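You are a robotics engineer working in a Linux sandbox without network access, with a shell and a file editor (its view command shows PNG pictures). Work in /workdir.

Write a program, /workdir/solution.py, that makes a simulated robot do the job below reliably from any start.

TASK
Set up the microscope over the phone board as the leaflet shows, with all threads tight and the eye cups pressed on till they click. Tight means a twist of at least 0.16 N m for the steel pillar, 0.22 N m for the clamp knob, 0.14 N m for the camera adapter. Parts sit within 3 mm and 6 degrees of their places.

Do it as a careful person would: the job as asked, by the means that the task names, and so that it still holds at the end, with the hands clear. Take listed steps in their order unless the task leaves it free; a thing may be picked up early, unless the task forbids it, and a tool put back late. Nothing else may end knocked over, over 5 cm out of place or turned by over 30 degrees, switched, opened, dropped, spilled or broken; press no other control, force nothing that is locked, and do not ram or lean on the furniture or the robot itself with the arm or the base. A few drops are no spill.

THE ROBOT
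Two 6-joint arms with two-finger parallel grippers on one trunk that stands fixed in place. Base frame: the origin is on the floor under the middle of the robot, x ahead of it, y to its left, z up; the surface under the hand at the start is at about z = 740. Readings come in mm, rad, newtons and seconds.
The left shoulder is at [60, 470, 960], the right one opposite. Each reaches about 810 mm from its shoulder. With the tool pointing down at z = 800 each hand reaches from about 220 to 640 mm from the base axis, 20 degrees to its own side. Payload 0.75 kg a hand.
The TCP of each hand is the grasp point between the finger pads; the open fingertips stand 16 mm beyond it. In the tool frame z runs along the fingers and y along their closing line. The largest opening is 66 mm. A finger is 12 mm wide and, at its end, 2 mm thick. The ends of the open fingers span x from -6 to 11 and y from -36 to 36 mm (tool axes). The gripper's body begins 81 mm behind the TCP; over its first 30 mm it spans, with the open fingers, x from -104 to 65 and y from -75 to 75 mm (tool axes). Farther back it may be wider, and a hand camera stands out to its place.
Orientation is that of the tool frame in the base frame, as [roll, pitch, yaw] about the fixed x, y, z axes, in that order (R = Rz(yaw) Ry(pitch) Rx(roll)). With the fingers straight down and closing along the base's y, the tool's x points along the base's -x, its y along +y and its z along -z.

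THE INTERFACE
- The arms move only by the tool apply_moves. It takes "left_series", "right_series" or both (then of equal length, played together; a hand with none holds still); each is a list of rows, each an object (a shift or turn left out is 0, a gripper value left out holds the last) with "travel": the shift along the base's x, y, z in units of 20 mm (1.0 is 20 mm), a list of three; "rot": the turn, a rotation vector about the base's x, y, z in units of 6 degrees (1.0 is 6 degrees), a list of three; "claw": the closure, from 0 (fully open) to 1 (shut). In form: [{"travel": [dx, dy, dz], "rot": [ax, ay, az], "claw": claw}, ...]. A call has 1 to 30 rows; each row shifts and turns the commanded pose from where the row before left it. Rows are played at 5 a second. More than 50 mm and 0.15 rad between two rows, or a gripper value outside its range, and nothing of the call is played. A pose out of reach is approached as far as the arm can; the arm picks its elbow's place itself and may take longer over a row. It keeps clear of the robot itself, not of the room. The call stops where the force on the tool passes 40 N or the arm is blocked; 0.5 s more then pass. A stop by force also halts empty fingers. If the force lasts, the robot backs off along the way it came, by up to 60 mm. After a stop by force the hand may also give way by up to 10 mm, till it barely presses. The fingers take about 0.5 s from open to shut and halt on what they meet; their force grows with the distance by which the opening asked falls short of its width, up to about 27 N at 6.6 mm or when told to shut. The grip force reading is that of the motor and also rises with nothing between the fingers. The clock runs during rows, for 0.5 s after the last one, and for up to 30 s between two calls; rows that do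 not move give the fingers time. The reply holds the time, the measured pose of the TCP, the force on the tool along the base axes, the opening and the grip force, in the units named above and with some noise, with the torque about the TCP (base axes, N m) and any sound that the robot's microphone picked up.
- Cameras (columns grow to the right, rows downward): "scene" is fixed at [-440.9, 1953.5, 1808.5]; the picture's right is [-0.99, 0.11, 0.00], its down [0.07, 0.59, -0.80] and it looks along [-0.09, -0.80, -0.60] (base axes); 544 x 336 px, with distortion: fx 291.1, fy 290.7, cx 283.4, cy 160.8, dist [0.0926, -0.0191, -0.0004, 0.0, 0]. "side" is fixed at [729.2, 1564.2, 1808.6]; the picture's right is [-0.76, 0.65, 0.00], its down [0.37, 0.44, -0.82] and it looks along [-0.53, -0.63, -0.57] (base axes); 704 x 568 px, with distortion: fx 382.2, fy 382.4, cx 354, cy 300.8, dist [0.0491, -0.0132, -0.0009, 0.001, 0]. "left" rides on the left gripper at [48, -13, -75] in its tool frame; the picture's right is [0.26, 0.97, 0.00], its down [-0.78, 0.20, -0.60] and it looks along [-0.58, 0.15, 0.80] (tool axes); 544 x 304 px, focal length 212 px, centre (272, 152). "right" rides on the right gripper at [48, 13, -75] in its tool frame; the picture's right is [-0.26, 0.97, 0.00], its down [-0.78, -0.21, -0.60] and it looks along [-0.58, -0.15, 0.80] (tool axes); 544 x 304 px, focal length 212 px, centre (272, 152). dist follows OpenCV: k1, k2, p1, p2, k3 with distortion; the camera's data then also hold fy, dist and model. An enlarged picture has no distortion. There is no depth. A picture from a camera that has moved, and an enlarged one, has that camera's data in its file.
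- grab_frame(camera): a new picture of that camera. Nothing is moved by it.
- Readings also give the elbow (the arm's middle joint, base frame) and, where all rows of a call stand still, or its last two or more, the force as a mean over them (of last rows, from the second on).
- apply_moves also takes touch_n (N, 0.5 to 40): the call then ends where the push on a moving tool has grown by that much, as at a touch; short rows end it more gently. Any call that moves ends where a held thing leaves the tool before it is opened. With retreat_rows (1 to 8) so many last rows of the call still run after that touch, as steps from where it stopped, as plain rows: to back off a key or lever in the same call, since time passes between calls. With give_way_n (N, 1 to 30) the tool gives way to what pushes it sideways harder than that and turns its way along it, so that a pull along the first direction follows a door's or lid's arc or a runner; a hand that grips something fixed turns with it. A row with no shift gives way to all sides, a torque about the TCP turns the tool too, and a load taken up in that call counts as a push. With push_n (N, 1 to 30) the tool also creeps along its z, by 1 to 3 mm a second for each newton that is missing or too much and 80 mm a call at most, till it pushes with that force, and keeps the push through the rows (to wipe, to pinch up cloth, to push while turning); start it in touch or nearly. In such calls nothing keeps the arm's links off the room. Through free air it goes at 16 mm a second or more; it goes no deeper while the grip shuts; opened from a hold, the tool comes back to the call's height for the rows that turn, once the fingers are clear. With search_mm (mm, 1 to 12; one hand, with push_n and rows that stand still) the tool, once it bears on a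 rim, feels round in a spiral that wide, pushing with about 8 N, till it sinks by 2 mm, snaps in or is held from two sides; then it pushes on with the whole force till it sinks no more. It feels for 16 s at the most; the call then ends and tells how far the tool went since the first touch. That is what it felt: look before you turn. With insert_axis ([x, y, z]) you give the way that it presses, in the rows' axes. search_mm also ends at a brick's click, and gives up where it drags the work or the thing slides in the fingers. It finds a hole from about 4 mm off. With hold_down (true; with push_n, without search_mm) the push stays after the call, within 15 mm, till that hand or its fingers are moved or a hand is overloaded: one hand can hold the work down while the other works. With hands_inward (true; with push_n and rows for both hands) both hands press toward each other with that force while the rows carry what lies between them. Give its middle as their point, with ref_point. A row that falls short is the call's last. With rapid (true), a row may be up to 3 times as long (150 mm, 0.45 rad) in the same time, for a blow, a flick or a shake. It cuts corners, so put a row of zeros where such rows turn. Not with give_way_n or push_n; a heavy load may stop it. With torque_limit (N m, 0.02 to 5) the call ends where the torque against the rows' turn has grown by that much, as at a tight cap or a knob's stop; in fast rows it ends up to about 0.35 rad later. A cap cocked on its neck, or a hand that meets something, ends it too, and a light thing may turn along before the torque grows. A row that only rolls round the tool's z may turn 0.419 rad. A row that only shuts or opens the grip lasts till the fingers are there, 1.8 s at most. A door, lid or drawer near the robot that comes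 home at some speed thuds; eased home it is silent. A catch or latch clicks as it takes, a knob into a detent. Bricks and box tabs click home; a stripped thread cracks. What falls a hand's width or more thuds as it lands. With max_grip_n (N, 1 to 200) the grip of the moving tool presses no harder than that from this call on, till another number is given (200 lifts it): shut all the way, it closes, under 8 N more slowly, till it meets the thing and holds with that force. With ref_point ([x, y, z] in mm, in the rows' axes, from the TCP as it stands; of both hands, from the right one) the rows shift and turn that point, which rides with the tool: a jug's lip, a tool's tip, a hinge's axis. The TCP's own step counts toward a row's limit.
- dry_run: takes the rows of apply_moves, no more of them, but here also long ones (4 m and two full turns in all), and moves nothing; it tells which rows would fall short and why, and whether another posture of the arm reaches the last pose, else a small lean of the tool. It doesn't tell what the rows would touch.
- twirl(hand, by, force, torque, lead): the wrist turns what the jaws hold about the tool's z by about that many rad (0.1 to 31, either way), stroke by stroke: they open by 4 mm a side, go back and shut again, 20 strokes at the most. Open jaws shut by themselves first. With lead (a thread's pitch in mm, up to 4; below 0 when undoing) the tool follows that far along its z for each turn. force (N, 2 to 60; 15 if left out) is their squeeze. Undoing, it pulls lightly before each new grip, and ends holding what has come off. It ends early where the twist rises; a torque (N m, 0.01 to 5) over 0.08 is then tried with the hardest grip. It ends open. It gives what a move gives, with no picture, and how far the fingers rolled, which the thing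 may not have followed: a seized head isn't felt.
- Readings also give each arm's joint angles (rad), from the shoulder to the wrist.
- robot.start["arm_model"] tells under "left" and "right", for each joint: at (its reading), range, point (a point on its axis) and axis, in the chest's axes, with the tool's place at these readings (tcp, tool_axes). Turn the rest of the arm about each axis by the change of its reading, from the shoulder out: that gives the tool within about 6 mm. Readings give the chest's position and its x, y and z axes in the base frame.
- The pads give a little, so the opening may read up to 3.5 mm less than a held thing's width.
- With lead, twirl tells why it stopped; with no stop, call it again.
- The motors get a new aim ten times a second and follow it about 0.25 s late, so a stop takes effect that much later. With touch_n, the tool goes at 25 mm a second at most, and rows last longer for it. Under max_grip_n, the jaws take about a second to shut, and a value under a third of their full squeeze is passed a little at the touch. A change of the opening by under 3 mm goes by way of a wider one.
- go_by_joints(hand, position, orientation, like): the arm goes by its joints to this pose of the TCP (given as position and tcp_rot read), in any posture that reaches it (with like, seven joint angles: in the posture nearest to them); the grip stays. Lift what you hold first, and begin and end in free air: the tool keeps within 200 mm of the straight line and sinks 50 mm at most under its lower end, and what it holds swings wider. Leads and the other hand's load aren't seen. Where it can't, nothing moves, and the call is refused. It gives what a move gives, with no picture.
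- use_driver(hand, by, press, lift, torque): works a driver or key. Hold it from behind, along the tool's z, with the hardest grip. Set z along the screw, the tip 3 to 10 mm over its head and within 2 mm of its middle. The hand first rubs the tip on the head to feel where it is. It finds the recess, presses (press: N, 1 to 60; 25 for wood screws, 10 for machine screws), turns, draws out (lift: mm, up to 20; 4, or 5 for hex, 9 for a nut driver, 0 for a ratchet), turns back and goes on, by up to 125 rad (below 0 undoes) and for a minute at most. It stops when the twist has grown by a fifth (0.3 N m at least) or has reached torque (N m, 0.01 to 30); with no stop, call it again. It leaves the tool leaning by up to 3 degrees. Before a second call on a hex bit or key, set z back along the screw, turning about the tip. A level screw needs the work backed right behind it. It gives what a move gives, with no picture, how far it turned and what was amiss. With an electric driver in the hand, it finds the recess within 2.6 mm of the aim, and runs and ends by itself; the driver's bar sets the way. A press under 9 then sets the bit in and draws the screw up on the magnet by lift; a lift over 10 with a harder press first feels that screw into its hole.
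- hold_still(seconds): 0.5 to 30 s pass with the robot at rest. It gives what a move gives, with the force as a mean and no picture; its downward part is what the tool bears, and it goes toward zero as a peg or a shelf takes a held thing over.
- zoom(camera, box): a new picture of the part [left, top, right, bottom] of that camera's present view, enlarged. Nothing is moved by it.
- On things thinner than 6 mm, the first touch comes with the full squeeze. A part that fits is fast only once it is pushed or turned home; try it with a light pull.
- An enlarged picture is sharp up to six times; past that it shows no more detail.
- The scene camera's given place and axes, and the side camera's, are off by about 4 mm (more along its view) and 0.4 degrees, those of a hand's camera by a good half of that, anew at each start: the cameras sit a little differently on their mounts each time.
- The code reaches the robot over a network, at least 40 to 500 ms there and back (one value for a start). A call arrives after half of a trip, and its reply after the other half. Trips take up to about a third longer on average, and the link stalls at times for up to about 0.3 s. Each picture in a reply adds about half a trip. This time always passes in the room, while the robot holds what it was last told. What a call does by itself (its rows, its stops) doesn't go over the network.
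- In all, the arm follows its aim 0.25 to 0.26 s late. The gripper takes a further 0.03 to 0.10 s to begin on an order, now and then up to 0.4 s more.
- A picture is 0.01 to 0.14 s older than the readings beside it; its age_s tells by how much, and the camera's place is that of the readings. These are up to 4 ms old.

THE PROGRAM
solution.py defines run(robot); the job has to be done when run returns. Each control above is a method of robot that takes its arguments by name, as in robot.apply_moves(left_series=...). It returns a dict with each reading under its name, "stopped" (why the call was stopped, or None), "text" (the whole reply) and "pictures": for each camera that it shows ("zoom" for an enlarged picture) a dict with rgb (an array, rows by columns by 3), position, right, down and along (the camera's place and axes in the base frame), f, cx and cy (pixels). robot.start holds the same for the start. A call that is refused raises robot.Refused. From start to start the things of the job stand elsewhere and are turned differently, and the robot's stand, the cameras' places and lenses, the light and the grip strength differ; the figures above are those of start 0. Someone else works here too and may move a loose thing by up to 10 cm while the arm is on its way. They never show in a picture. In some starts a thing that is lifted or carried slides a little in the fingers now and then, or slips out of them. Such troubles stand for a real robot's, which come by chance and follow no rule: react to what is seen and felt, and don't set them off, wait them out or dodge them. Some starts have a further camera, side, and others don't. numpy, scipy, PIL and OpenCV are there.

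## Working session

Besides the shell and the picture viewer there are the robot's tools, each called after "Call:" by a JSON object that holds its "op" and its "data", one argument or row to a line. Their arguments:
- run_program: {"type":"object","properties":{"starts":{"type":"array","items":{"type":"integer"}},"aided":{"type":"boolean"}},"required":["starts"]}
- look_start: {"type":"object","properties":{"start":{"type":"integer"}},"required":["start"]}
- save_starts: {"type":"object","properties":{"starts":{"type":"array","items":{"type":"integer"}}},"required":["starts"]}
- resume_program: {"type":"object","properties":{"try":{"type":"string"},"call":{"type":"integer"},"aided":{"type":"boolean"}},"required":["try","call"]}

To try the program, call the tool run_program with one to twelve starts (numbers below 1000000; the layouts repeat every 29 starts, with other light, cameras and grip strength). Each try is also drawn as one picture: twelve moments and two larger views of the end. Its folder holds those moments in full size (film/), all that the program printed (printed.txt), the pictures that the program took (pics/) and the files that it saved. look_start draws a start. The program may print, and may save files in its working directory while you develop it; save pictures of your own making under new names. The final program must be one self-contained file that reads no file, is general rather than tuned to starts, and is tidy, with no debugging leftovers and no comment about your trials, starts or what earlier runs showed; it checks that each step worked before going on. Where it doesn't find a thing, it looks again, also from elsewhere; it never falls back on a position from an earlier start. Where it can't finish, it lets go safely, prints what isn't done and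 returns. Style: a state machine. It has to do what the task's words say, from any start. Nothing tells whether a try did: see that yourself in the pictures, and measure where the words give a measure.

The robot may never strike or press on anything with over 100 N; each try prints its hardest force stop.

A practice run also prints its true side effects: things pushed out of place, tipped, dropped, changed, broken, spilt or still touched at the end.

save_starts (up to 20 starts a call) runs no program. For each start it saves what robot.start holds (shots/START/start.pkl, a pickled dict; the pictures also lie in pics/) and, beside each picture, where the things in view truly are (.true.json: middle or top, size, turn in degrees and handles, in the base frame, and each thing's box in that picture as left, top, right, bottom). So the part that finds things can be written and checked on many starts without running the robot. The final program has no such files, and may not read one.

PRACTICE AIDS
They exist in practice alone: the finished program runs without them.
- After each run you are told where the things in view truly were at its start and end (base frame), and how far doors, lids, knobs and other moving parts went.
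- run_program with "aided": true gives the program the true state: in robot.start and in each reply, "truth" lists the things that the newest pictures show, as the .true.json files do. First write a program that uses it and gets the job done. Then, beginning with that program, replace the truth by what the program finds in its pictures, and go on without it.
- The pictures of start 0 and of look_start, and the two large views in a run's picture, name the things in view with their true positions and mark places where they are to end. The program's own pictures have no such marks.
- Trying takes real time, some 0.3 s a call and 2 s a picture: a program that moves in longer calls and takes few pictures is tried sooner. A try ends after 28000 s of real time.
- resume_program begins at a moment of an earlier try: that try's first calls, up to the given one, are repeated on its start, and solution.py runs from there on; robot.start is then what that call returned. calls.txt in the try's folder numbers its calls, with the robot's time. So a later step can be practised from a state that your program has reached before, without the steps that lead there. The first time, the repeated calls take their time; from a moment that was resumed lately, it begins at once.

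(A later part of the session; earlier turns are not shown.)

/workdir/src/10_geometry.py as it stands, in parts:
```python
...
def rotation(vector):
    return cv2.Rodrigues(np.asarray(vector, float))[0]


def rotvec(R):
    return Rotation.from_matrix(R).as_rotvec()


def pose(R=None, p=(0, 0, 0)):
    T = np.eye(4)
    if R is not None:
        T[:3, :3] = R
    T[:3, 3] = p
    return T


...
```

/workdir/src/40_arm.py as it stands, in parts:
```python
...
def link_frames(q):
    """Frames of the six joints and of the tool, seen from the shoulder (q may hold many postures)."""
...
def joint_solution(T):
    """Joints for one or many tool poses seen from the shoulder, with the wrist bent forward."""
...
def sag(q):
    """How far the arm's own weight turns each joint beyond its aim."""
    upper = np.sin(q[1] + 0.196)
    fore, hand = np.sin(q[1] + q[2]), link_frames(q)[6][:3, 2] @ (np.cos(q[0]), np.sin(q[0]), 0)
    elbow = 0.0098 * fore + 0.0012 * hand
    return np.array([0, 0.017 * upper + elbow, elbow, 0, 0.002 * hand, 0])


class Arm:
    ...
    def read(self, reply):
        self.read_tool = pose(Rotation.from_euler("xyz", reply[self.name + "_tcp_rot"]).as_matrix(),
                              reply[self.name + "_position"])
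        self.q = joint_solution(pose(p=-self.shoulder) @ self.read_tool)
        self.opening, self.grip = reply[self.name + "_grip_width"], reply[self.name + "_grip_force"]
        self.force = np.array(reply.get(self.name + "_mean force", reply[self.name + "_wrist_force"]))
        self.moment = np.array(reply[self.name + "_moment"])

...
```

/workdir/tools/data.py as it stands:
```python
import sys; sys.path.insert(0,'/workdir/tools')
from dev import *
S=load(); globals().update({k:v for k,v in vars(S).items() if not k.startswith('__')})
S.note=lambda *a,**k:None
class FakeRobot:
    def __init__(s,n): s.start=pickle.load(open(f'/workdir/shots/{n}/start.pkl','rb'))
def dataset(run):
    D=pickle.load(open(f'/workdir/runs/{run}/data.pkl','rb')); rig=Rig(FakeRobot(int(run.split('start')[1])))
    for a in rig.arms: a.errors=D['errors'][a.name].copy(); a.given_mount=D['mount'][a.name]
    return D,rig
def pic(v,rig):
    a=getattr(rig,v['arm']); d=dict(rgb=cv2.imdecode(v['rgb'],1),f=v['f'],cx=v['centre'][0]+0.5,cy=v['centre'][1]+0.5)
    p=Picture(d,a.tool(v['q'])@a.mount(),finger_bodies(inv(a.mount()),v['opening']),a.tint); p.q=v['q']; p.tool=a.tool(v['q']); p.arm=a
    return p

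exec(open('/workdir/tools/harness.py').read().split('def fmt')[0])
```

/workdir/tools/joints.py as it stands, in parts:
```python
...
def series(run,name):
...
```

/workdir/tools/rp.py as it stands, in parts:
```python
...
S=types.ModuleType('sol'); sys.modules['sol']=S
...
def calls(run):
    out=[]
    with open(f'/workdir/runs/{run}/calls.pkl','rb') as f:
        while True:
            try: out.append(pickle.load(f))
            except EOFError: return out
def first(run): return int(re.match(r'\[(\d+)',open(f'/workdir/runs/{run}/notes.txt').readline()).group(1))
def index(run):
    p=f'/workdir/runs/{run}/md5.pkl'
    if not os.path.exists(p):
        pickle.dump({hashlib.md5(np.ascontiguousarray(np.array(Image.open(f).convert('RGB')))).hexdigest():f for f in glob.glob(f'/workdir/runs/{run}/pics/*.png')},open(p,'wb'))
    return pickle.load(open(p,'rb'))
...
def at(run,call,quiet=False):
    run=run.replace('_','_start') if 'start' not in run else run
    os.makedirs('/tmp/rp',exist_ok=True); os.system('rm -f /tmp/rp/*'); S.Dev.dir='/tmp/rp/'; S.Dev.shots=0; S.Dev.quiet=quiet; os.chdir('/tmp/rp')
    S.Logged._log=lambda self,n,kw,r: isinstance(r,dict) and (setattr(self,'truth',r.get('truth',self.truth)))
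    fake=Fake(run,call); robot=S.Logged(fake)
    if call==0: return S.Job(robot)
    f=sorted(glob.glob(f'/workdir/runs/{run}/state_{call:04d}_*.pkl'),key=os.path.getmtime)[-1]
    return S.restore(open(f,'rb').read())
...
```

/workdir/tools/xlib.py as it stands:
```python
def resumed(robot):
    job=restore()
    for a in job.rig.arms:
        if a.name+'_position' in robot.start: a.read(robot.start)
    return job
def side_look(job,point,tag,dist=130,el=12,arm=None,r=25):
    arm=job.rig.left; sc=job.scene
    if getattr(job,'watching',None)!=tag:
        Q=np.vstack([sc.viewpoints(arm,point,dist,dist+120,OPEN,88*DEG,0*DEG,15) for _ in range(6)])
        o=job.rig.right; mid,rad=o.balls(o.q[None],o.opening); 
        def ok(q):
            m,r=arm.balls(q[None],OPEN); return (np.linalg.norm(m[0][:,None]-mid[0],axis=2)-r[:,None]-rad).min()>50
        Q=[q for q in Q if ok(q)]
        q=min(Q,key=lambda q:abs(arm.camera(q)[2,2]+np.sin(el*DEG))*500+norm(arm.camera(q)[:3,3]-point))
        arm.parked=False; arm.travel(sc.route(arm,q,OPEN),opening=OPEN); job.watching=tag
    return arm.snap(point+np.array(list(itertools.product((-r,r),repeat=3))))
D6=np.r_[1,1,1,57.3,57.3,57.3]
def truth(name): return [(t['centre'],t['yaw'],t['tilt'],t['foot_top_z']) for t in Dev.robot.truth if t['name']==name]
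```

```bash
cd /workdir && tools/py - <<'EOF'
from joints import *
# error of the resting joint from the aim, by direction, against the gravity sag and the number of rows
for run in ['028_start9','028_start13','028_start16']:
    S_=[s for s in series(run,'right') if s['q'][2]>0.6 and s['q'][4]>0.4 and s['grip']<10]
    print(run,len(S_))
    for j in (0,1,2,4):
        e=np.array([(s['q']-s['aims'][-1]-sag(s['q']))[j] for s in S_])*1000; d=np.array([(s['q']-s['q0'])[j] for s in S_])*1000
        g=np.array([sag(s['q'])[j] for s in S_])*1000; n=np.array([len(s['aims'])-1 for s in S_])
        da=np.array([(s['aims'][-1]-s['aims'][0])[j] for s in S_])*1000
        m=abs(d)>6; sg=np.sign(d)
        A=np.c_[np.ones(len(e)),g-g.mean(),sg,sg*(g-g.mean())][m]; c=np.linalg.lstsq(A,e[m],rcond=None)[0]
        print('  j',j+1,m.sum(),'bias, sag slope, friction, fr slope',c,'g %.1f+-%.1f'%(g.mean(),g.std()),'res %.2f'%(e[m]-A@c).std())
S_=series('031_start9','right')
print(len(S_))
EOF
tools/py - <<'EOF'
from rp import *
C=calls('031_start9'); k0=first('031_start9')-3
job=at('031_9',805); arm=job.rig.right
print(first('031_start9'),arm.q,arm.trim, S.sag(arm.q)*1000)
cmd=S.link_frames(arm.aim)[6]
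k0=440
for k in range(806,850):
    n,kw,r=C[k-k0]
    if n!='apply_moves': continue
    for row in kw['right_series']: cmd=S.pose(S.rotation(np.array(row['rot'])*6*S.DEG)@cmd[:3,:3],cmd[:3,3]+20*np.array(row['travel']))
    q0=arm.q; arm.read(r); aim=S.joint_solution(cmd)
    print(k,len(kw['right_series']),'moved',((arm.q-q0)*1000).round(1),'q-aim-sag',((arm.q-aim-S.sag(arm.q))*1000).round(1),arm.read_tool[2,3].round(1))
EOF
```

```text
028_start9 114
  j 1 41 bias, sag slope, friction, fr slope [-0.02  0.   -4.44  0.  ] g 0.0+-0.0 res 3.54
  j 2 53 bias, sag slope, friction, fr slope [  0.28  -0.31 -13.94  -0.53] g 22.7+-4.2 res 8.14
  j 3 64 bias, sag slope, friction, fr slope [ 2.85  3.43 -9.77  3.8 ] g 9.1+-0.8 res 12.37
  j 5 68 bias, sag slope, friction, fr slope [-1.43  2.63 -1.    3.93] g 0.1+-0.4 res 7.44
028_start13 119
  j 1 37 bias, sag slope, friction, fr slope [-0.67  0.   -4.34  0.  ] g 0.0+-0.0 res 3.00
  j 2 49 bias, sag slope, friction, fr slope [  1.98   0.4  -10.21   0.07] g 24.4+-3.6 res 9.42
  j 3 71 bias, sag slope, friction, fr slope [ 0.11 -4.18 -6.02  6.41] g 9.6+-1.1 res 12.65
  j 5 64 bias, sag slope, friction, fr slope [ 2.8  -2.04  0.3   3.92] g 0.7+-0.4 res 7.26
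028_start16 87
  j 1 30 bias, sag slope, friction, fr slope [ 1.03  0.   -4.06  0.  ] g 0.0+-0.0 res 2.09
  j 2 43 bias, sag slope, friction, fr slope [-12.12  -0.88   3.36   1.09] g 23.6+-4.8 res 10.27
  j 3 49 bias, sag slope, friction, fr slope [11.34 10.63  1.83  9.36] g 9.8+-0.3 res 11.47
  j 5 56 bias, sag slope, friction, fr slope [-3.17 12.24  5.12 -8.08] g 0.4+-0.3 res 5.33
0
442 [ 0.75  0.33  1.22 -0.1   1.18  0.31] [0. 0. 0. 0. 0. 0.] [ 0.   18.84 10.28  0.    0.81  0.  ]
806 4 moved [  1.3  -2.9  38.3  -1.4 -42.5  -1.5] q-aim-sag [-0.1 10.6  9.1  2.9 -0.4 -1.6] 1038.9
807 1 moved [-0.6  0.3  0.2 -5.3  1.2 -1.9] q-aim-sag [ -0.7 -16.2  25.3   3.1  -5.4  -2.6] 1038.7
808 1 moved [ 0.5 -1.   1.7 -0.4 -4.8  2.4] q-aim-sag [ -6.  -18.2  30.7   1.  -10.9  -6. ] 1039.0
809 6 moved [  0.2  -1.7   7.5  -0.3 -18.5   6.8] q-aim-sag [-0.3 -6.9  6.1  1.  -8.9  0.5] 1038.6
810 1 moved [-0.3 -2.6  5.4  1.1 -6.4 -0.6] q-aim-sag [ -0.8 -28.9   9.   -0.8 -22.4  -2.4] 1038.4
811 1 moved [-0.8 -0.9  1.7  2.4 -1.4 -3.5] q-aim-sag [ -1.3 -33.7   0.9  -0.7 -21.5  -5.2] 1038.3
812 2 moved [ -0.4  -1.1 -11.4   2.8  24.5  -2.4] q-aim-sag [-2.1  6.5 28.1  4.2 -5.4 -4.3] 1041.2
813 1 moved [ -0.2   2.5 -26.2  -6.8  26.9   0.4] q-aim-sag [ -7.6 -22.2  34.7   0.2 -12.4  -1.4] 1047.8
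815 2 moved [  2.    4.2  10.   -0.9 -16.    0.8] q-aim-sag [-7.4 -4.3  3.6  0.5  3.2 -1.1] 1043.1
816 1 moved [ 1.3 -1.2  2.9 -1.1 -8.7 -0.2] q-aim-sag [ -6.6 -19.   19.5   0.1  -9.1  -2.7] 1043.4
817 6 moved [  0.4  -6.7  27.7  -0.8 -25.3   7.2] q-aim-sag [ -1.3 -12.6  15.2   0.3 -15.1  -0.4] 1038.5
818 1 moved [ 0.   0.   0.6 -0.  -0.7  0.1] q-aim-sag [ -0.9 -32.1  12.9  -2.2 -22.7  -2.4] 1038.3
819 1 moved [-0.5  0.4 -0.3  1.9 -0.7 -0.4] q-aim-sag [ -1.4 -34.    0.6  -1.4 -20.5  -2.8] 1038.2
820 2 moved [-0.8 -0.9 -5.8  4.4 18.1 -2. ] q-aim-sag [ -1.7   6.3  33.9   5.6 -11.1  -4.6] 1039.3
821 1 moved [ -2.5   8.5 -11.5  -1.3   5.6  -3.8] q-aim-sag [  3.6 -18.2  31.2  -0.1 -13.3   1.5] 1038.7
822 1 moved [ 0.1  4.9 -8.3 -2.9  7.4  2.9] q-aim-sag [ -1.  -14.4  23.3  -1.6  -8.4   0.9] 1038.7
823 1 moved [-0.1  0.3 -1.3  2.2  2.7 -8.3] q-aim-sag [-1.2 12.3 22.   3.  -6.4 -2. ] 1038.8
824 6 moved [ -0.3  -7.1  15.   -0.6 -23.5  -0.5] q-aim-sag [-1.4 -7.8  5.   0.1 -9.4 -5.7] 1038.8
825 1 moved [ 0.1  0.   0.6 -0.4 -0.6  3.1] q-aim-sag [ -6.6 -27.3   3.6  -3.  -17.9  -5.4] 1038.6
826 1 moved [ 0.3 -0.5  1.1 -0.2 -0.6  0.4] q-aim-sag [ -0.8 -32.6  -3.2  -3.9 -18.5  -0.1] 1038.5
827 2 moved [  0.4   1.  -15.7  -0.6  25.5   2.1] q-aim-sag [-0.7  8.9 20.5  0.2 -2.5  1.4] 1041.9
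828 1 moved [  3.6   0.8 -20.4  -0.1  22.8   2.3] q-aim-sag [ -4.6 -20.6  30.9   0.7 -10.2   1.6] 1047.4
830 2 moved [  0.9   6.9  20.   -0.4 -30.2   0.9] q-aim-sag [  0.6 -15.9  14.7   0.3  -7.8   0.2] 1038.5
831 1 moved [-0.  -0.5  0.5  0.   0.1 -0. ] q-aim-sag [  5.1 -16.7  27.7   0.3 -14.7  -0.4] 1038.6
832 1 moved [-0.  -0.5  0.5  0.   0.1 -0. ] q-aim-sag [  5.3 -17.6  28.2  -0.1 -16.3  -0.1] 1038.7
833 6 moved [ -0.5  -5.8  11.7  -0.2 -15.3  -1.8] q-aim-sag [ -0.  -10.2   7.8  -0.2 -11.   -1.9] 1038.6
834 1 moved [ 0.1 -0.8  1.8 -0.1 -1.   0.3] q-aim-sag [ -0.5 -30.5   7.1  -3.5 -19.2   0.3] 1038.4
835 1 moved [-1.  -1.8  3.7  2.7 -4.7 -3.8] q-aim-sag [ -1.6 -34.9  -0.4  -1.8 -23.1  -3.7] 1038.3
836 2 moved [  0.4   1.  -20.5   0.2  33.    8.7] q-aim-sag [-1.2  7.3 18.1  0.1 -0.5  1.8] 1042.9
837 1 moved [ 0.2  0.3  8.8 -0.5 -9.1  1.3] q-aim-sag [ 5.9 -2.3  6.7 -0.6 -3.1  8.2] 1040.1
838 1 moved [-0.4 -0.8  2.7 -1.2  3.8 -4.1] q-aim-sag [ 5.9 -3.2 21.9 -1.2 -2.8  5.8] 1039.2
839 1 moved [ 0.3 -0.2 -2.6  0.2 -2.5 -2. ] q-aim-sag [ 6.5 -2.7 19.3 -0.  -0.2  0.1] 1040.5
840 6 moved [ -0.5  -1.9  12.4  -2.3 -19.5   3.2] q-aim-sag [ 1.1 -5.1 -0.2 -2.5 -4.3  5.3] 1038.4
841 1 moved [-0.7 -1.9  3.7  1.5 -4.4 -3. ] q-aim-sag [  5.3 -26.2   0.3  -2.  -16.8  -0.8] 1038.3
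842 1 moved [ 0.2 -2.6  5.2 -0.2 -5.7  0.5] q-aim-sag [  0.3 -33.8  -1.   -4.9 -22.5   2.8] 1038.2
843 2 moved [-0.4  0.  -8.7  3.2 22.7 -4. ] q-aim-sag [-0.3  6.9 29.7  2.9 -9.6 -1.9] 1039.6
844 1 moved [  0.4   5.3 -30.2   1.8  26.6  -0.9] q-aim-sag [  0.5 -22.7  37.2   1.6 -15.    1.2] 1046.1
846 2 moved [ -1.6   9.6   5.9  -1.5 -19.3  -1.3] q-aim-sag [  7.1 -17.7  10.9  -1.8  -5.6   0.9] 1040.3
847 1 moved [ 0.1  4.9 -5.5 -0.5 12.4  0.5] q-aim-sag [  7.7 -13.4  17.9  -0.8   0.9   2.4] 1038.8
848 1 moved [-1.  -2.4 -3.3  0.6 -8.  -2. ] q-aim-sag [ 7.2 10.9 14.6  0.2  0.4 -0.1] 1042.0
849 6 moved [ -1.   -7.3  26.   -1.4 -31.    1.2] q-aim-sag [  1.3  -9.6   8.5  -1.7 -15.1  -1.4] 1038.6
```

```bash
cd /workdir && tools/py - <<'EOF'
from rp import *
def hist(run,call):
    C=calls(run); k0=first(run)
    if run.startswith('031'): k0=440
    job=at(run,call); arm=job.rig.right
    cmd=S.link_frames(arm.aim)[6]; out=[]
    for k in range(call+1,k0+len(C)):
        n,kw,r=C[k-k0]
        if n=='go_by_joints' and kw['hand']=='right':
            cmd=S.pose(S.Rotation.from_euler('xyz',kw['orientation']).as_matrix(),np.array(kw['position'])-arm.shoulder); arm.read(r); print(k,'jump'); continue
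        if n!='apply_moves' or 'right_series' not in kw: continue
        aims=[S.joint_solution(cmd)]
        for row in kw['right_series']: cmd=S.pose(S.rotation(np.array(row['rot'])*6*S.DEG)@cmd[:3,:3],cmd[:3,3]+20*np.array(row['travel'])); aims.append(S.joint_solution(cmd))
        q0=arm.q; arm.read(r); aim=aims[-1]
        if len(aims)>9 and arm.grip<10:
            way=np.sign(aims[-1]-aims[-3]); exp=aim+S.sag(aim)-S.FRICTION*way
            print(k,len(aims),'q',arm.q,'e',((arm.q-exp)*1000).round(0),'cart',(S.link_frames(arm.q)[6]-S.link_frames(exp)[6])[:3,3].round(1))
hist('031_start9',442)
EOF
```

```text
453 28 q [ 0.38  0.88  0.72  0.8   1.51 -1.55] e [  1. -12.  22.  -8.  -6.  -5.] cart [-1.9 -1.4 -0.9]
465 28 q [ 0.38  0.88  0.72  0.8   1.51 -1.55] e [  1. -10.  14.  -8.  -4.   1.] cart [-1.  -1.2  0.4]
476 28 q [ 0.37  0.88  0.72  0.8   1.51 -1.56] e [ -1. -14.  21.  -8.  -2.  -2.] cart [-1.6 -2.6  0.4]
487 28 q [ 0.37  0.88  0.72  0.8   1.51 -1.56] e [ -1. -10.  12.  -8.   2.  -2.] cart [-1.4 -2.2  0.7]
498 28 q [ 0.37  0.88  0.72  0.8   1.51 -1.56] e [ 0. -9. 14. -8.  1. -5.] cart [-1.8 -1.7 -0. ]
513 28 q [ 0.37  0.88  0.74  0.81  1.5  -1.57] e [ -0. -16.  28.  -8.  -9.  -7.] cart [-1.6 -2.  -0.3]
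524 28 q [ 0.37  0.88  0.72  0.81  1.51 -1.56] e [-1. -8. 11. -8.  3.  2.] cart [-1.4 -2.2  0.2]
535 28 q [ 0.37  0.88  0.73  0.8   1.5  -1.56] e [  2. -15.  25. -10.  -8.  -1.] cart [-1.9 -1.4 -0.4]
546 28 q [ 0.37  0.89  0.72  0.81  1.5  -1.57] e [ 1. -5. 11. -9. -1. -4.] cart [-1.3 -1.2 -2. ]
557 28 q [ 0.37  0.88  0.74  0.81  1.49 -1.57] e [ -0. -17.  31.  -9. -14.  -6.] cart [-1.1 -2.1 -1.3]
568 28 q [ 0.37  0.87  0.75  0.8   1.49 -1.58] e [  1. -20.  40. -11. -13. -14.] cart [-3.1 -2.3 -2.3]
580 29 q [ 0.37  0.88  0.75  0.81  1.49 -1.58] e [ -1. -16.  33.  -9. -11. -12.] cart [-1.6 -2.9 -2.1]
595 29 q [ 0.37  0.87  0.76  0.81  1.48 -1.58] e [ -2. -19.  46.  -8. -19. -16.] cart [-1.8 -3.2 -4.5]
610 29 q [ 0.37  0.88  0.75  0.81  1.5  -1.57] e [ -1. -14.  31.  -8. -10. -13.] cart [-1.7 -2.6 -2.6]
625 29 q [ 0.38  0.87  0.76  0.81  1.49 -1.57] e [  2. -22.  45.  -7. -18. -13.] cart [-3.  -1.4 -2.4]
641 18 q [0.55 0.26 1.78 0.51 0.92 0.25] e [ -4.  -1.  14.   5. -13. -16.] cart [-0.3 -2.2 -3.3]
643 20 q [ 0.22  0.36  1.7   0.43  1.19 -1.94] e [-3.  0. 12. -4. -7. -5.] cart [-1.9 -2.5 -3.5]
678 24 q [-0.18  0.41  2.    0.5   0.97 -2.33] e [ -6.  -4.  10.  -2.  -9. -14.] cart [-2.  -2.5 -0.8]
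701 31 q [ 0.56  0.74  0.73  0.46  1.74 -1.72] e [  0. -16.  43.  -6. -25.  -6.] cart [-1.2 -1.4 -4.5]
718 31 q [ 0.55  0.73  0.74  0.46  1.74 -1.72] e [ -4. -21.  46.  -4. -22.  -7.] cart [-1.1 -3.4 -2.4]
735 31 q [ 0.55  0.72  0.78  0.45  1.73 -1.73] e [ -2. -21.  46.  -8. -21.  -8.] cart [-1.7 -3.4 -3. ]
752 31 q [ 0.55  0.71  0.8   0.45  1.71 -1.73] e [ -2. -26.  54.  -7. -30.  -6.] cart [-1.6 -3.2 -2.7]
769 31 q [ 0.54  0.71  0.81  0.46  1.72 -1.74] e [ -1. -16.  38.  -6. -18.  -4.] cart [-1.5 -2.8 -3.2]
789 29 q [ 1.2   0.71  1.28 -0.79  1.63 -0.25] e [ 4. -6. 10.  9. -2.  9.] cart [-3.4 -0.4 -0.7]
791 29 q [ 0.33  0.32  2.11  0.59  0.88 -2.17] e [ -3.   6.   7.   1. -12. -12.] cart [-0.4 -2.1 -3.9]
```

```bash
cd /workdir && sed -n 470,471p runs/031_start9/calls.txt | cut -c1-420; tools/py - <<'EOF'
from rp import *
def hist(run,f,name='right'):
    C=calls(run); sh=np.array([60,-470,960.]); cmd=None; out=[]
    for k,(n,kw,r) in enumerate(C):
        if n=='go_by_joints' and kw['hand']==name:
            cmd=S.pose(S.Rotation.from_euler('xyz',kw['orientation']).as_matrix(),np.array(kw['position'])-sh); cnt=0
        if n!='apply_moves' or name+'_series' not in kw or cmd is None: continue
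        aims=[S.joint_solution(cmd)]
        for row in kw[name+'_series']:
            cmd=S.pose(S.rotation(f(np.array(row['rot']))*6*S.DEG)@cmd[:3,:3],cmd[:3,3]+20*f(np.array(row['travel']))); aims.append(S.joint_solution(cmd)); cnt+=1
        if r['stopped']: cmd=None; continue
        T=S.pose(S.Rotation.from_euler('xyz',r[name+'_tcp_rot']).as_matrix(),np.array(r[name+'_position'])-sh); aim=aims[-1]
        if len(aims)>9 and r[name+'_grip_force']<10:
            way=np.sign(aims[-1]-aims[-3]); exp=S.link_frames(aim+S.sag(aim)-S.FRICTION*way)[6]
            out.append(np.r_[cnt,(T-exp)[:3,3],S.rotvec(T[:3,:3]@exp[:3,:3].T)*57.3])
    return np.array(out)
for run in ('028_start9','028_start13','028_start16'):
    for lab,f in (('exact',lambda v:v),('2',lambda v:v.round(2)),('3',lambda v:v.round(3)),('1',lambda v:v.round(1))):
        o=hist(run,f); m=o[:,0]>300
        print(run,lab,m.sum(),o[:,0].max(),'rms',np.sqrt((o[m,1:]**2).mean(0)),'early',np.sqrt((o[~m,1:]**2).mean(0)))
EOF
```

```text
470 829.3 s apply_moves
471 831.3 s apply_moves
028_start9 exact 10 745.0 rms [2.59 1.78 1.52 0.29 0.26 0.3 ] early [1.57 1.45 1.93 0.27 0.24 0.26]
028_start9 2 10 745.0 rms [3.79 2.73 1.66 0.96 0.55 0.7 ] early [1.85 1.86 1.79 0.37 0.3  0.34]
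028_start9 3 10 745.0 rms [2.59 1.65 1.46 0.31 0.25 0.31] early [1.57 1.43 1.92 0.27 0.25 0.27]
028_start9 1 10 745.0 rms [47.83 21.68 18.01 21.43 22.84 19.39] early [4.62 6.37 4.65 3.18 3.77 2.99]
028_start13 exact 17 1085.0 rms [0.74 1.39 1.66 0.21 0.14 0.2 ] early [0.88 1.18 1.69 0.26 0.3  0.24]
028_start13 2 17 1085.0 rms [2.34 1.85 3.22 0.85 0.8  0.6 ] early [1.01 1.07 1.52 0.39 0.36 0.2 ]
028_start13 3 17 1085.0 rms [0.66 1.33 1.69 0.17 0.17 0.21] early [0.86 1.21 1.67 0.26 0.31 0.24]
028_start13 1 17 1085.0 rms [21.71 12.86  5.1   4.23  6.38  8.97] early [8.14 4.8  6.4  2.39 3.25 3.13]
028_start16 exact 12 875.0 rms [1.32 0.88 1.11 0.25 0.11 0.21] early [1.24 0.88 1.57 0.3  0.31 0.3 ]
028_start16 2 12 875.0 rms [1.84 2.32 7.97 1.09 1.08 0.52] early [1.49 1.05 2.08 0.4  0.43 0.36]
028_start16 3 12 875.0 rms [1.11 0.8  1.15 0.29 0.17 0.24] early [1.25 0.85 1.5  0.3  0.31 0.32]
028_start16 1 12 875.0 rms [ 5.49 27.74 12.93  5.7  11.13 11.54] early [5.53 9.95 8.98 4.1  4.09 3.04]
```

```bash
cd /workdir && tools/py - <<'EOF'
from rp import *
def hist(run,f,name='right'):
    C=calls(run); sh=np.array([60,-470,960.]); cmd=None; out=[]
    for k,(n,kw,r) in enumerate(C):
        if n=='go_by_joints' and kw['hand']==name:
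            cmd=S.pose(S.Rotation.from_euler('xyz',kw['orientation']).as_matrix(),np.array(kw['position'])-sh); cnt=0; print(k,'jump')
        if n!='apply_moves' or name+'_series' not in kw or cmd is None: continue
        aims=[S.joint_solution(cmd)]
        for row in kw[name+'_series']:
            cmd=S.pose(S.rotation(f(np.array(row['rot']))*6*S.DEG)@cmd[:3,:3],cmd[:3,3]+20*f(np.array(row['travel']))); aims.append(S.joint_solution(cmd)); cnt+=1
        if r['stopped']: cmd=None; continue
        T=S.pose(S.Rotation.from_euler('xyz',r[name+'_tcp_rot']).as_matrix(),np.array(r[name+'_position'])-sh); aim=aims[-1]
        if len(aims)>9 and r[name+'_grip_force']<10:
            way=np.sign(aims[-1]-aims[-3]); e=aim+S.sag(aim)-S.FRICTION*way; exp=S.link_frames(e)[6]
            print(k,cnt,aim[[1,2,4]],way[[1,2]].astype(int),((S.joint_solution(T)-e)*1000).round().astype(int),(T-exp)[:3,3].round(1))
hist('028_start9',lambda v:v.round(3))
EOF
```

```text
1 jump
5 17 [0.19 1.76 0.87] [1 1] [-1  1  1  0  2 -9] [-0.4 -0.4 -0.8]
7 47 [0.46 1.15 1.42] [ 1 -1] [-4 -4  5  4  0  3] [-0.2 -1.9 -0.1]
8 59 [0.63 0.93 1.63] [ 1 -1] [ 2 -3  9  4 -5  8] [-1.6  0.5 -1.7]
11 76 [0.13 1.95 0.87] [-1  1] [-1  2 -5  7 -2  1] [-0.   1.   0.1]
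16 90 [-0.34  2.46  0.42] [-1  1] [ 3  0  0 -7  1  8] [-0.2  0.8  0.6]
18 120 [0.04 1.77 1.16] [ 1 -1] [ -4   3  10  -3  -4 -18] [-0.5 -2.5 -4.6]
19 132 [0.25 1.8  1.34] [1 1] [-1  4 -5 -6 -1 -5] [ 1.3 -0.8 -1.3]
21 151 [0.17 1.61 1.33] [ 1 -1] [-3  4  3  0 -2  0] [ 0.2 -1.2 -2.4]
23 165 [-0.4   1.88  1.64] [-1  1] [ 0 -1 -7  0  1 -1] [0.9 0.2 2.3]
24 jump
77 jump
96 23 [0.55 1.51 1.08] [ 1 -1] [ 2  3  5 -5 -7  4] [-0.5 -0.9 -3.5]
122 139 [1.02 0.65 1.45] [ 1 -1] [  8 -15  32  -5 -20  -6] [-3.4  2.5 -1.1]
137 210 [1.02 0.65 1.45] [ 1 -1] [ 6 -6 16 -5 -7 -5] [-2.7  1.4 -1.5]
148 277 [1.02 0.66 1.44] [ 1 -1] [  6 -13  23  -8 -10  -3] [-3.   0.9 -0.1]
159 344 [1.02 0.66 1.44] [ 1 -1] [  6 -12  20  -4  -6  -8] [-3.5  1.7  0.5]
171 412 [1.02 0.66 1.44] [ 1 -1] [  6 -17  25  -9 -10  -2] [-3.   1.   1.5]
182 479 [1.02 0.66 1.44] [ 1 -1] [ 5 -6 11 -4 -1 -2] [-2.9  1.4 -0.1]
193 546 [1.03 0.66 1.44] [ 1 -1] [ 6 -4  3 -6  5  2] [-3.1  1.7  0.5]
205 614 [1.03 0.66 1.44] [ 1 -1] [  7  -7   9 -10  -6   3] [-1.8  1.9  0.5]
216 681 [1.03 0.66 1.44] [ 1 -1] [ 7 -9 10 -7  0  1] [-2.9  1.6  1.5]
230 729 [0.38 1.45 1.19] [-1 -1] [ 0 -2  2 -4 -4  3] [ 0.4 -0.4  0.1]
232 745 [-0.4   1.88  1.64] [-1  1] [ 0 -2 -4 -3  4 -3] [-0.3 -0.7  1.7]
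233 jump
253 21 [0.54 1.75 0.75] [ 1 -1] [-2  0  3 -4  5  7] [-0.7 -2.  -0.9]
277 115 [0.88 0.96 1.27] [ 1 -1] [ 2 -6  7 -4 -3  8] [-0.8 -0.2  1.4]
296 216 [0.71 1.21 1.3 ] [1 1] [  4   3 -10   5   2  -1] [2.5 2.5 1.1]
348 383 [0.9  1.03 1.36] [1 1] [  1   9 -23  -4  12   8] [1.4 2.7 1.3]
374 476 [-0.4   1.88  1.64] [-1  1] [  7   9 -19  -1   2   4] [3.8 2.2 3.4]
375 jump
395 22 [0.85 1.3  0.85] [ 1 -1] [ 3  4 -2 -3 -3  0] [-1.   0.4 -2.4]
```

```bash
cd /workdir && tools/py - <<'EOF'
from rp import *
def seq(*parts):
    out=[]
    for run,a,b,k0 in parts: out+=calls(run)[a-k0:b-k0+1]
    return out
C=seq(('028_start9',0,406,0),('029_start9',407,440,406),('031_start9',441,913,440))
def hist(C,f,name='right'):
    sh=np.array([60,-470,960.]); cmd=None; out={}
    for k,(n,kw,r) in enumerate(C):
        if n=='go_by_joints' and kw['hand']==name:
            cmd=S.pose(S.Rotation.from_euler('xyz',kw['orientation']).as_matrix(),np.array(kw['position'])-sh)
        if n!='apply_moves' or name+'_series' not in kw or cmd is None: continue
        cs=[cmd]; rows=kw[name+'_series']
        for row in rows:
            t,w=f(np.array(row['travel']),np.array(row['rot']),len(rows))
            cmd=S.pose(S.rotation(w*6*S.DEG)@cmd[:3,:3],cmd[:3,3]+20*t); cs.append(cmd)
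        if r['stopped']: cmd=None; continue
        if len(cs)>9 and r[name+'_grip_force']<10:
            T=S.pose(S.Rotation.from_euler('xyz',r[name+'_tcp_rot']).as_matrix(),np.array(r[name+'_position'])-sh); aim=S.joint_solution(cs[-1])
            way=np.sign(aim-S.joint_solution(cs[-3])); exp=S.link_frames(aim+S.sag(aim)-S.FRICTION*way)[6]
            out[k]=(T-exp)[:3,3]
    return out
n=np.linalg.norm
H={'exact':lambda t,w,c:(t,w),'r3':lambda t,w,c:(t.round(3),w.round(3))}
for th in (0.005,0.01,0.025,0.05):
    H['norm%g'%th]=lambda t,w,c,th=th:(t*(n(t)>th),w)
    H['comp%g'%th]=lambda t,w,c,th=th:(t*(abs(t)>th),w)
for lab,f in H.items():
    o=hist(C,f); print(lab,*[o[k].round(1) for k in (232,296,374,453,641,791)])
# moves whose only row changes the claw
for k,(nm,kw,r) in enumerate(C):
    if nm=='apply_moves' and 'right_series' in kw and 233<k<374:
        rows=kw['right_series']; 
        if len(rows)==1 and k>240: print(k,(20*np.array(rows[0]['travel'])).round(1),round(rows[0]['claw'],2),end='; ') if k<290 else 0
EOF
```

```text
exact [-0.3 -0.4  1.7] [2.6 2.5 1. ] [3.8 2.3 3.6] [-1.9 -1.4 -0.9] [-0.3 -2.2 -3.3] [-0.4 -2.1 -3.9]
r3 [-0.3 -0.7  1.7] [2.5 2.5 1.1] [3.8 2.2 3.4] [-2.  -1.3 -0.9] [-0.4 -2.3 -3.7] [-0.7 -1.9 -4.3]
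norm0.005 [-0.8  0.1  1.5] [2.6 2.5 1. ] [3.8 2.4 3.6] [-1.9 -1.4 -0.9] [-0.3 -2.2 -3.3] [-1.4 -1.2 -4.4]
comp0.005 [-2.9 -0.  -0.4] [2.7 3.4 1. ] [5.4 5.4 3.6] [-1.8 -1.7 -0.8] [-1.5 -1.3 -4.1] [-5.1 -1.1 -4.6]
norm0.01 [-4.3 -0.5 -1.9] [2.6 2.5 1. ] [3.8 2.4 3.6] [-1.9 -1.4 -0.9] [-1.1 -0.2 -2.7] [-5.4  1.9 -6.5]
comp0.01 [-16.   -3.4  -9.5] [2.3 3.9 1.1] [5.1 6.8 4. ] [-2.  -2.5 -1.5] [-3.5  7.2 -9. ] [-10.    8.2 -10.7]
norm0.025 [-33.9  13.2  -9.1] [2.6 2.5 1. ] [3.8 2.7 4. ] [-2.6  0.7 -0.8] [-22.9  20.8  -9.4] [-32.7  24.3 -15.3]
comp0.025 [-21.8   8.9  -6.1] [3.6 3.1 0.1] [8.1 5.7 2.9] [-4.5 -0.9 -1.3] [-71.9  18.7 -29.3] [-84.9  20.7 -54.9]
norm0.05 [-28.1  12.   -4.4] [3.4 2.8 0.7] [ 4.8  3.1 -0.4] [-5.2  4.3 -2.4] [-73.1  47.8 -11.2] [-87.5  51.2 -35.6]
comp0.05 [-27.4   7.   -8.4] [ 2.3 25.8 -0.4] [ 9.2 23.2 -2.5] [-12.4   1.8  -2.5] [-70.9  33.  -23.9] [-92.9  24.3 -39.4]
257 [-0.   0.2  9.2] 0.18; 258 [ 1.  -1.5  0.2] 0.18; 259 [-0.5  0.3 -8.9] 0.18; 260 [ 0.2 -0.2  5. ] 0.42; 261 [ 0.3 -0.5 -0.2] 1.0; 268 [-1.1  3.3  1.9] 1.0; 274 [ 1.7  1.3 13.2] 0.18; 281 [0.2 0.3 0.8] 0.18; 282 [ 2.6 -1.4 -0.4] 0.18; 283 [-2.6  1.6  5.2] 0.42; 284 [ 0.3  0.5 -0.2] 1.0; 
```

```bash
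cd /workdir && ls && wc -l src/*
```

```text
build.py
leaflet_a.png
leaflet_b.png
pics
runs
shots
solution.py
src
start0
tools
   114 src/10_geometry.py
   251 src/20_shape.py
   157 src/25_parts.py
   379 src/30_vision.py
   255 src/40_arm.py
   137 src/50_scene.py
    82 src/55_calibration.py
   188 src/60_survey.py
   205 src/70_plan.py
   366 src/80_skills.py
   246 src/90_job.py
  2380 total
```

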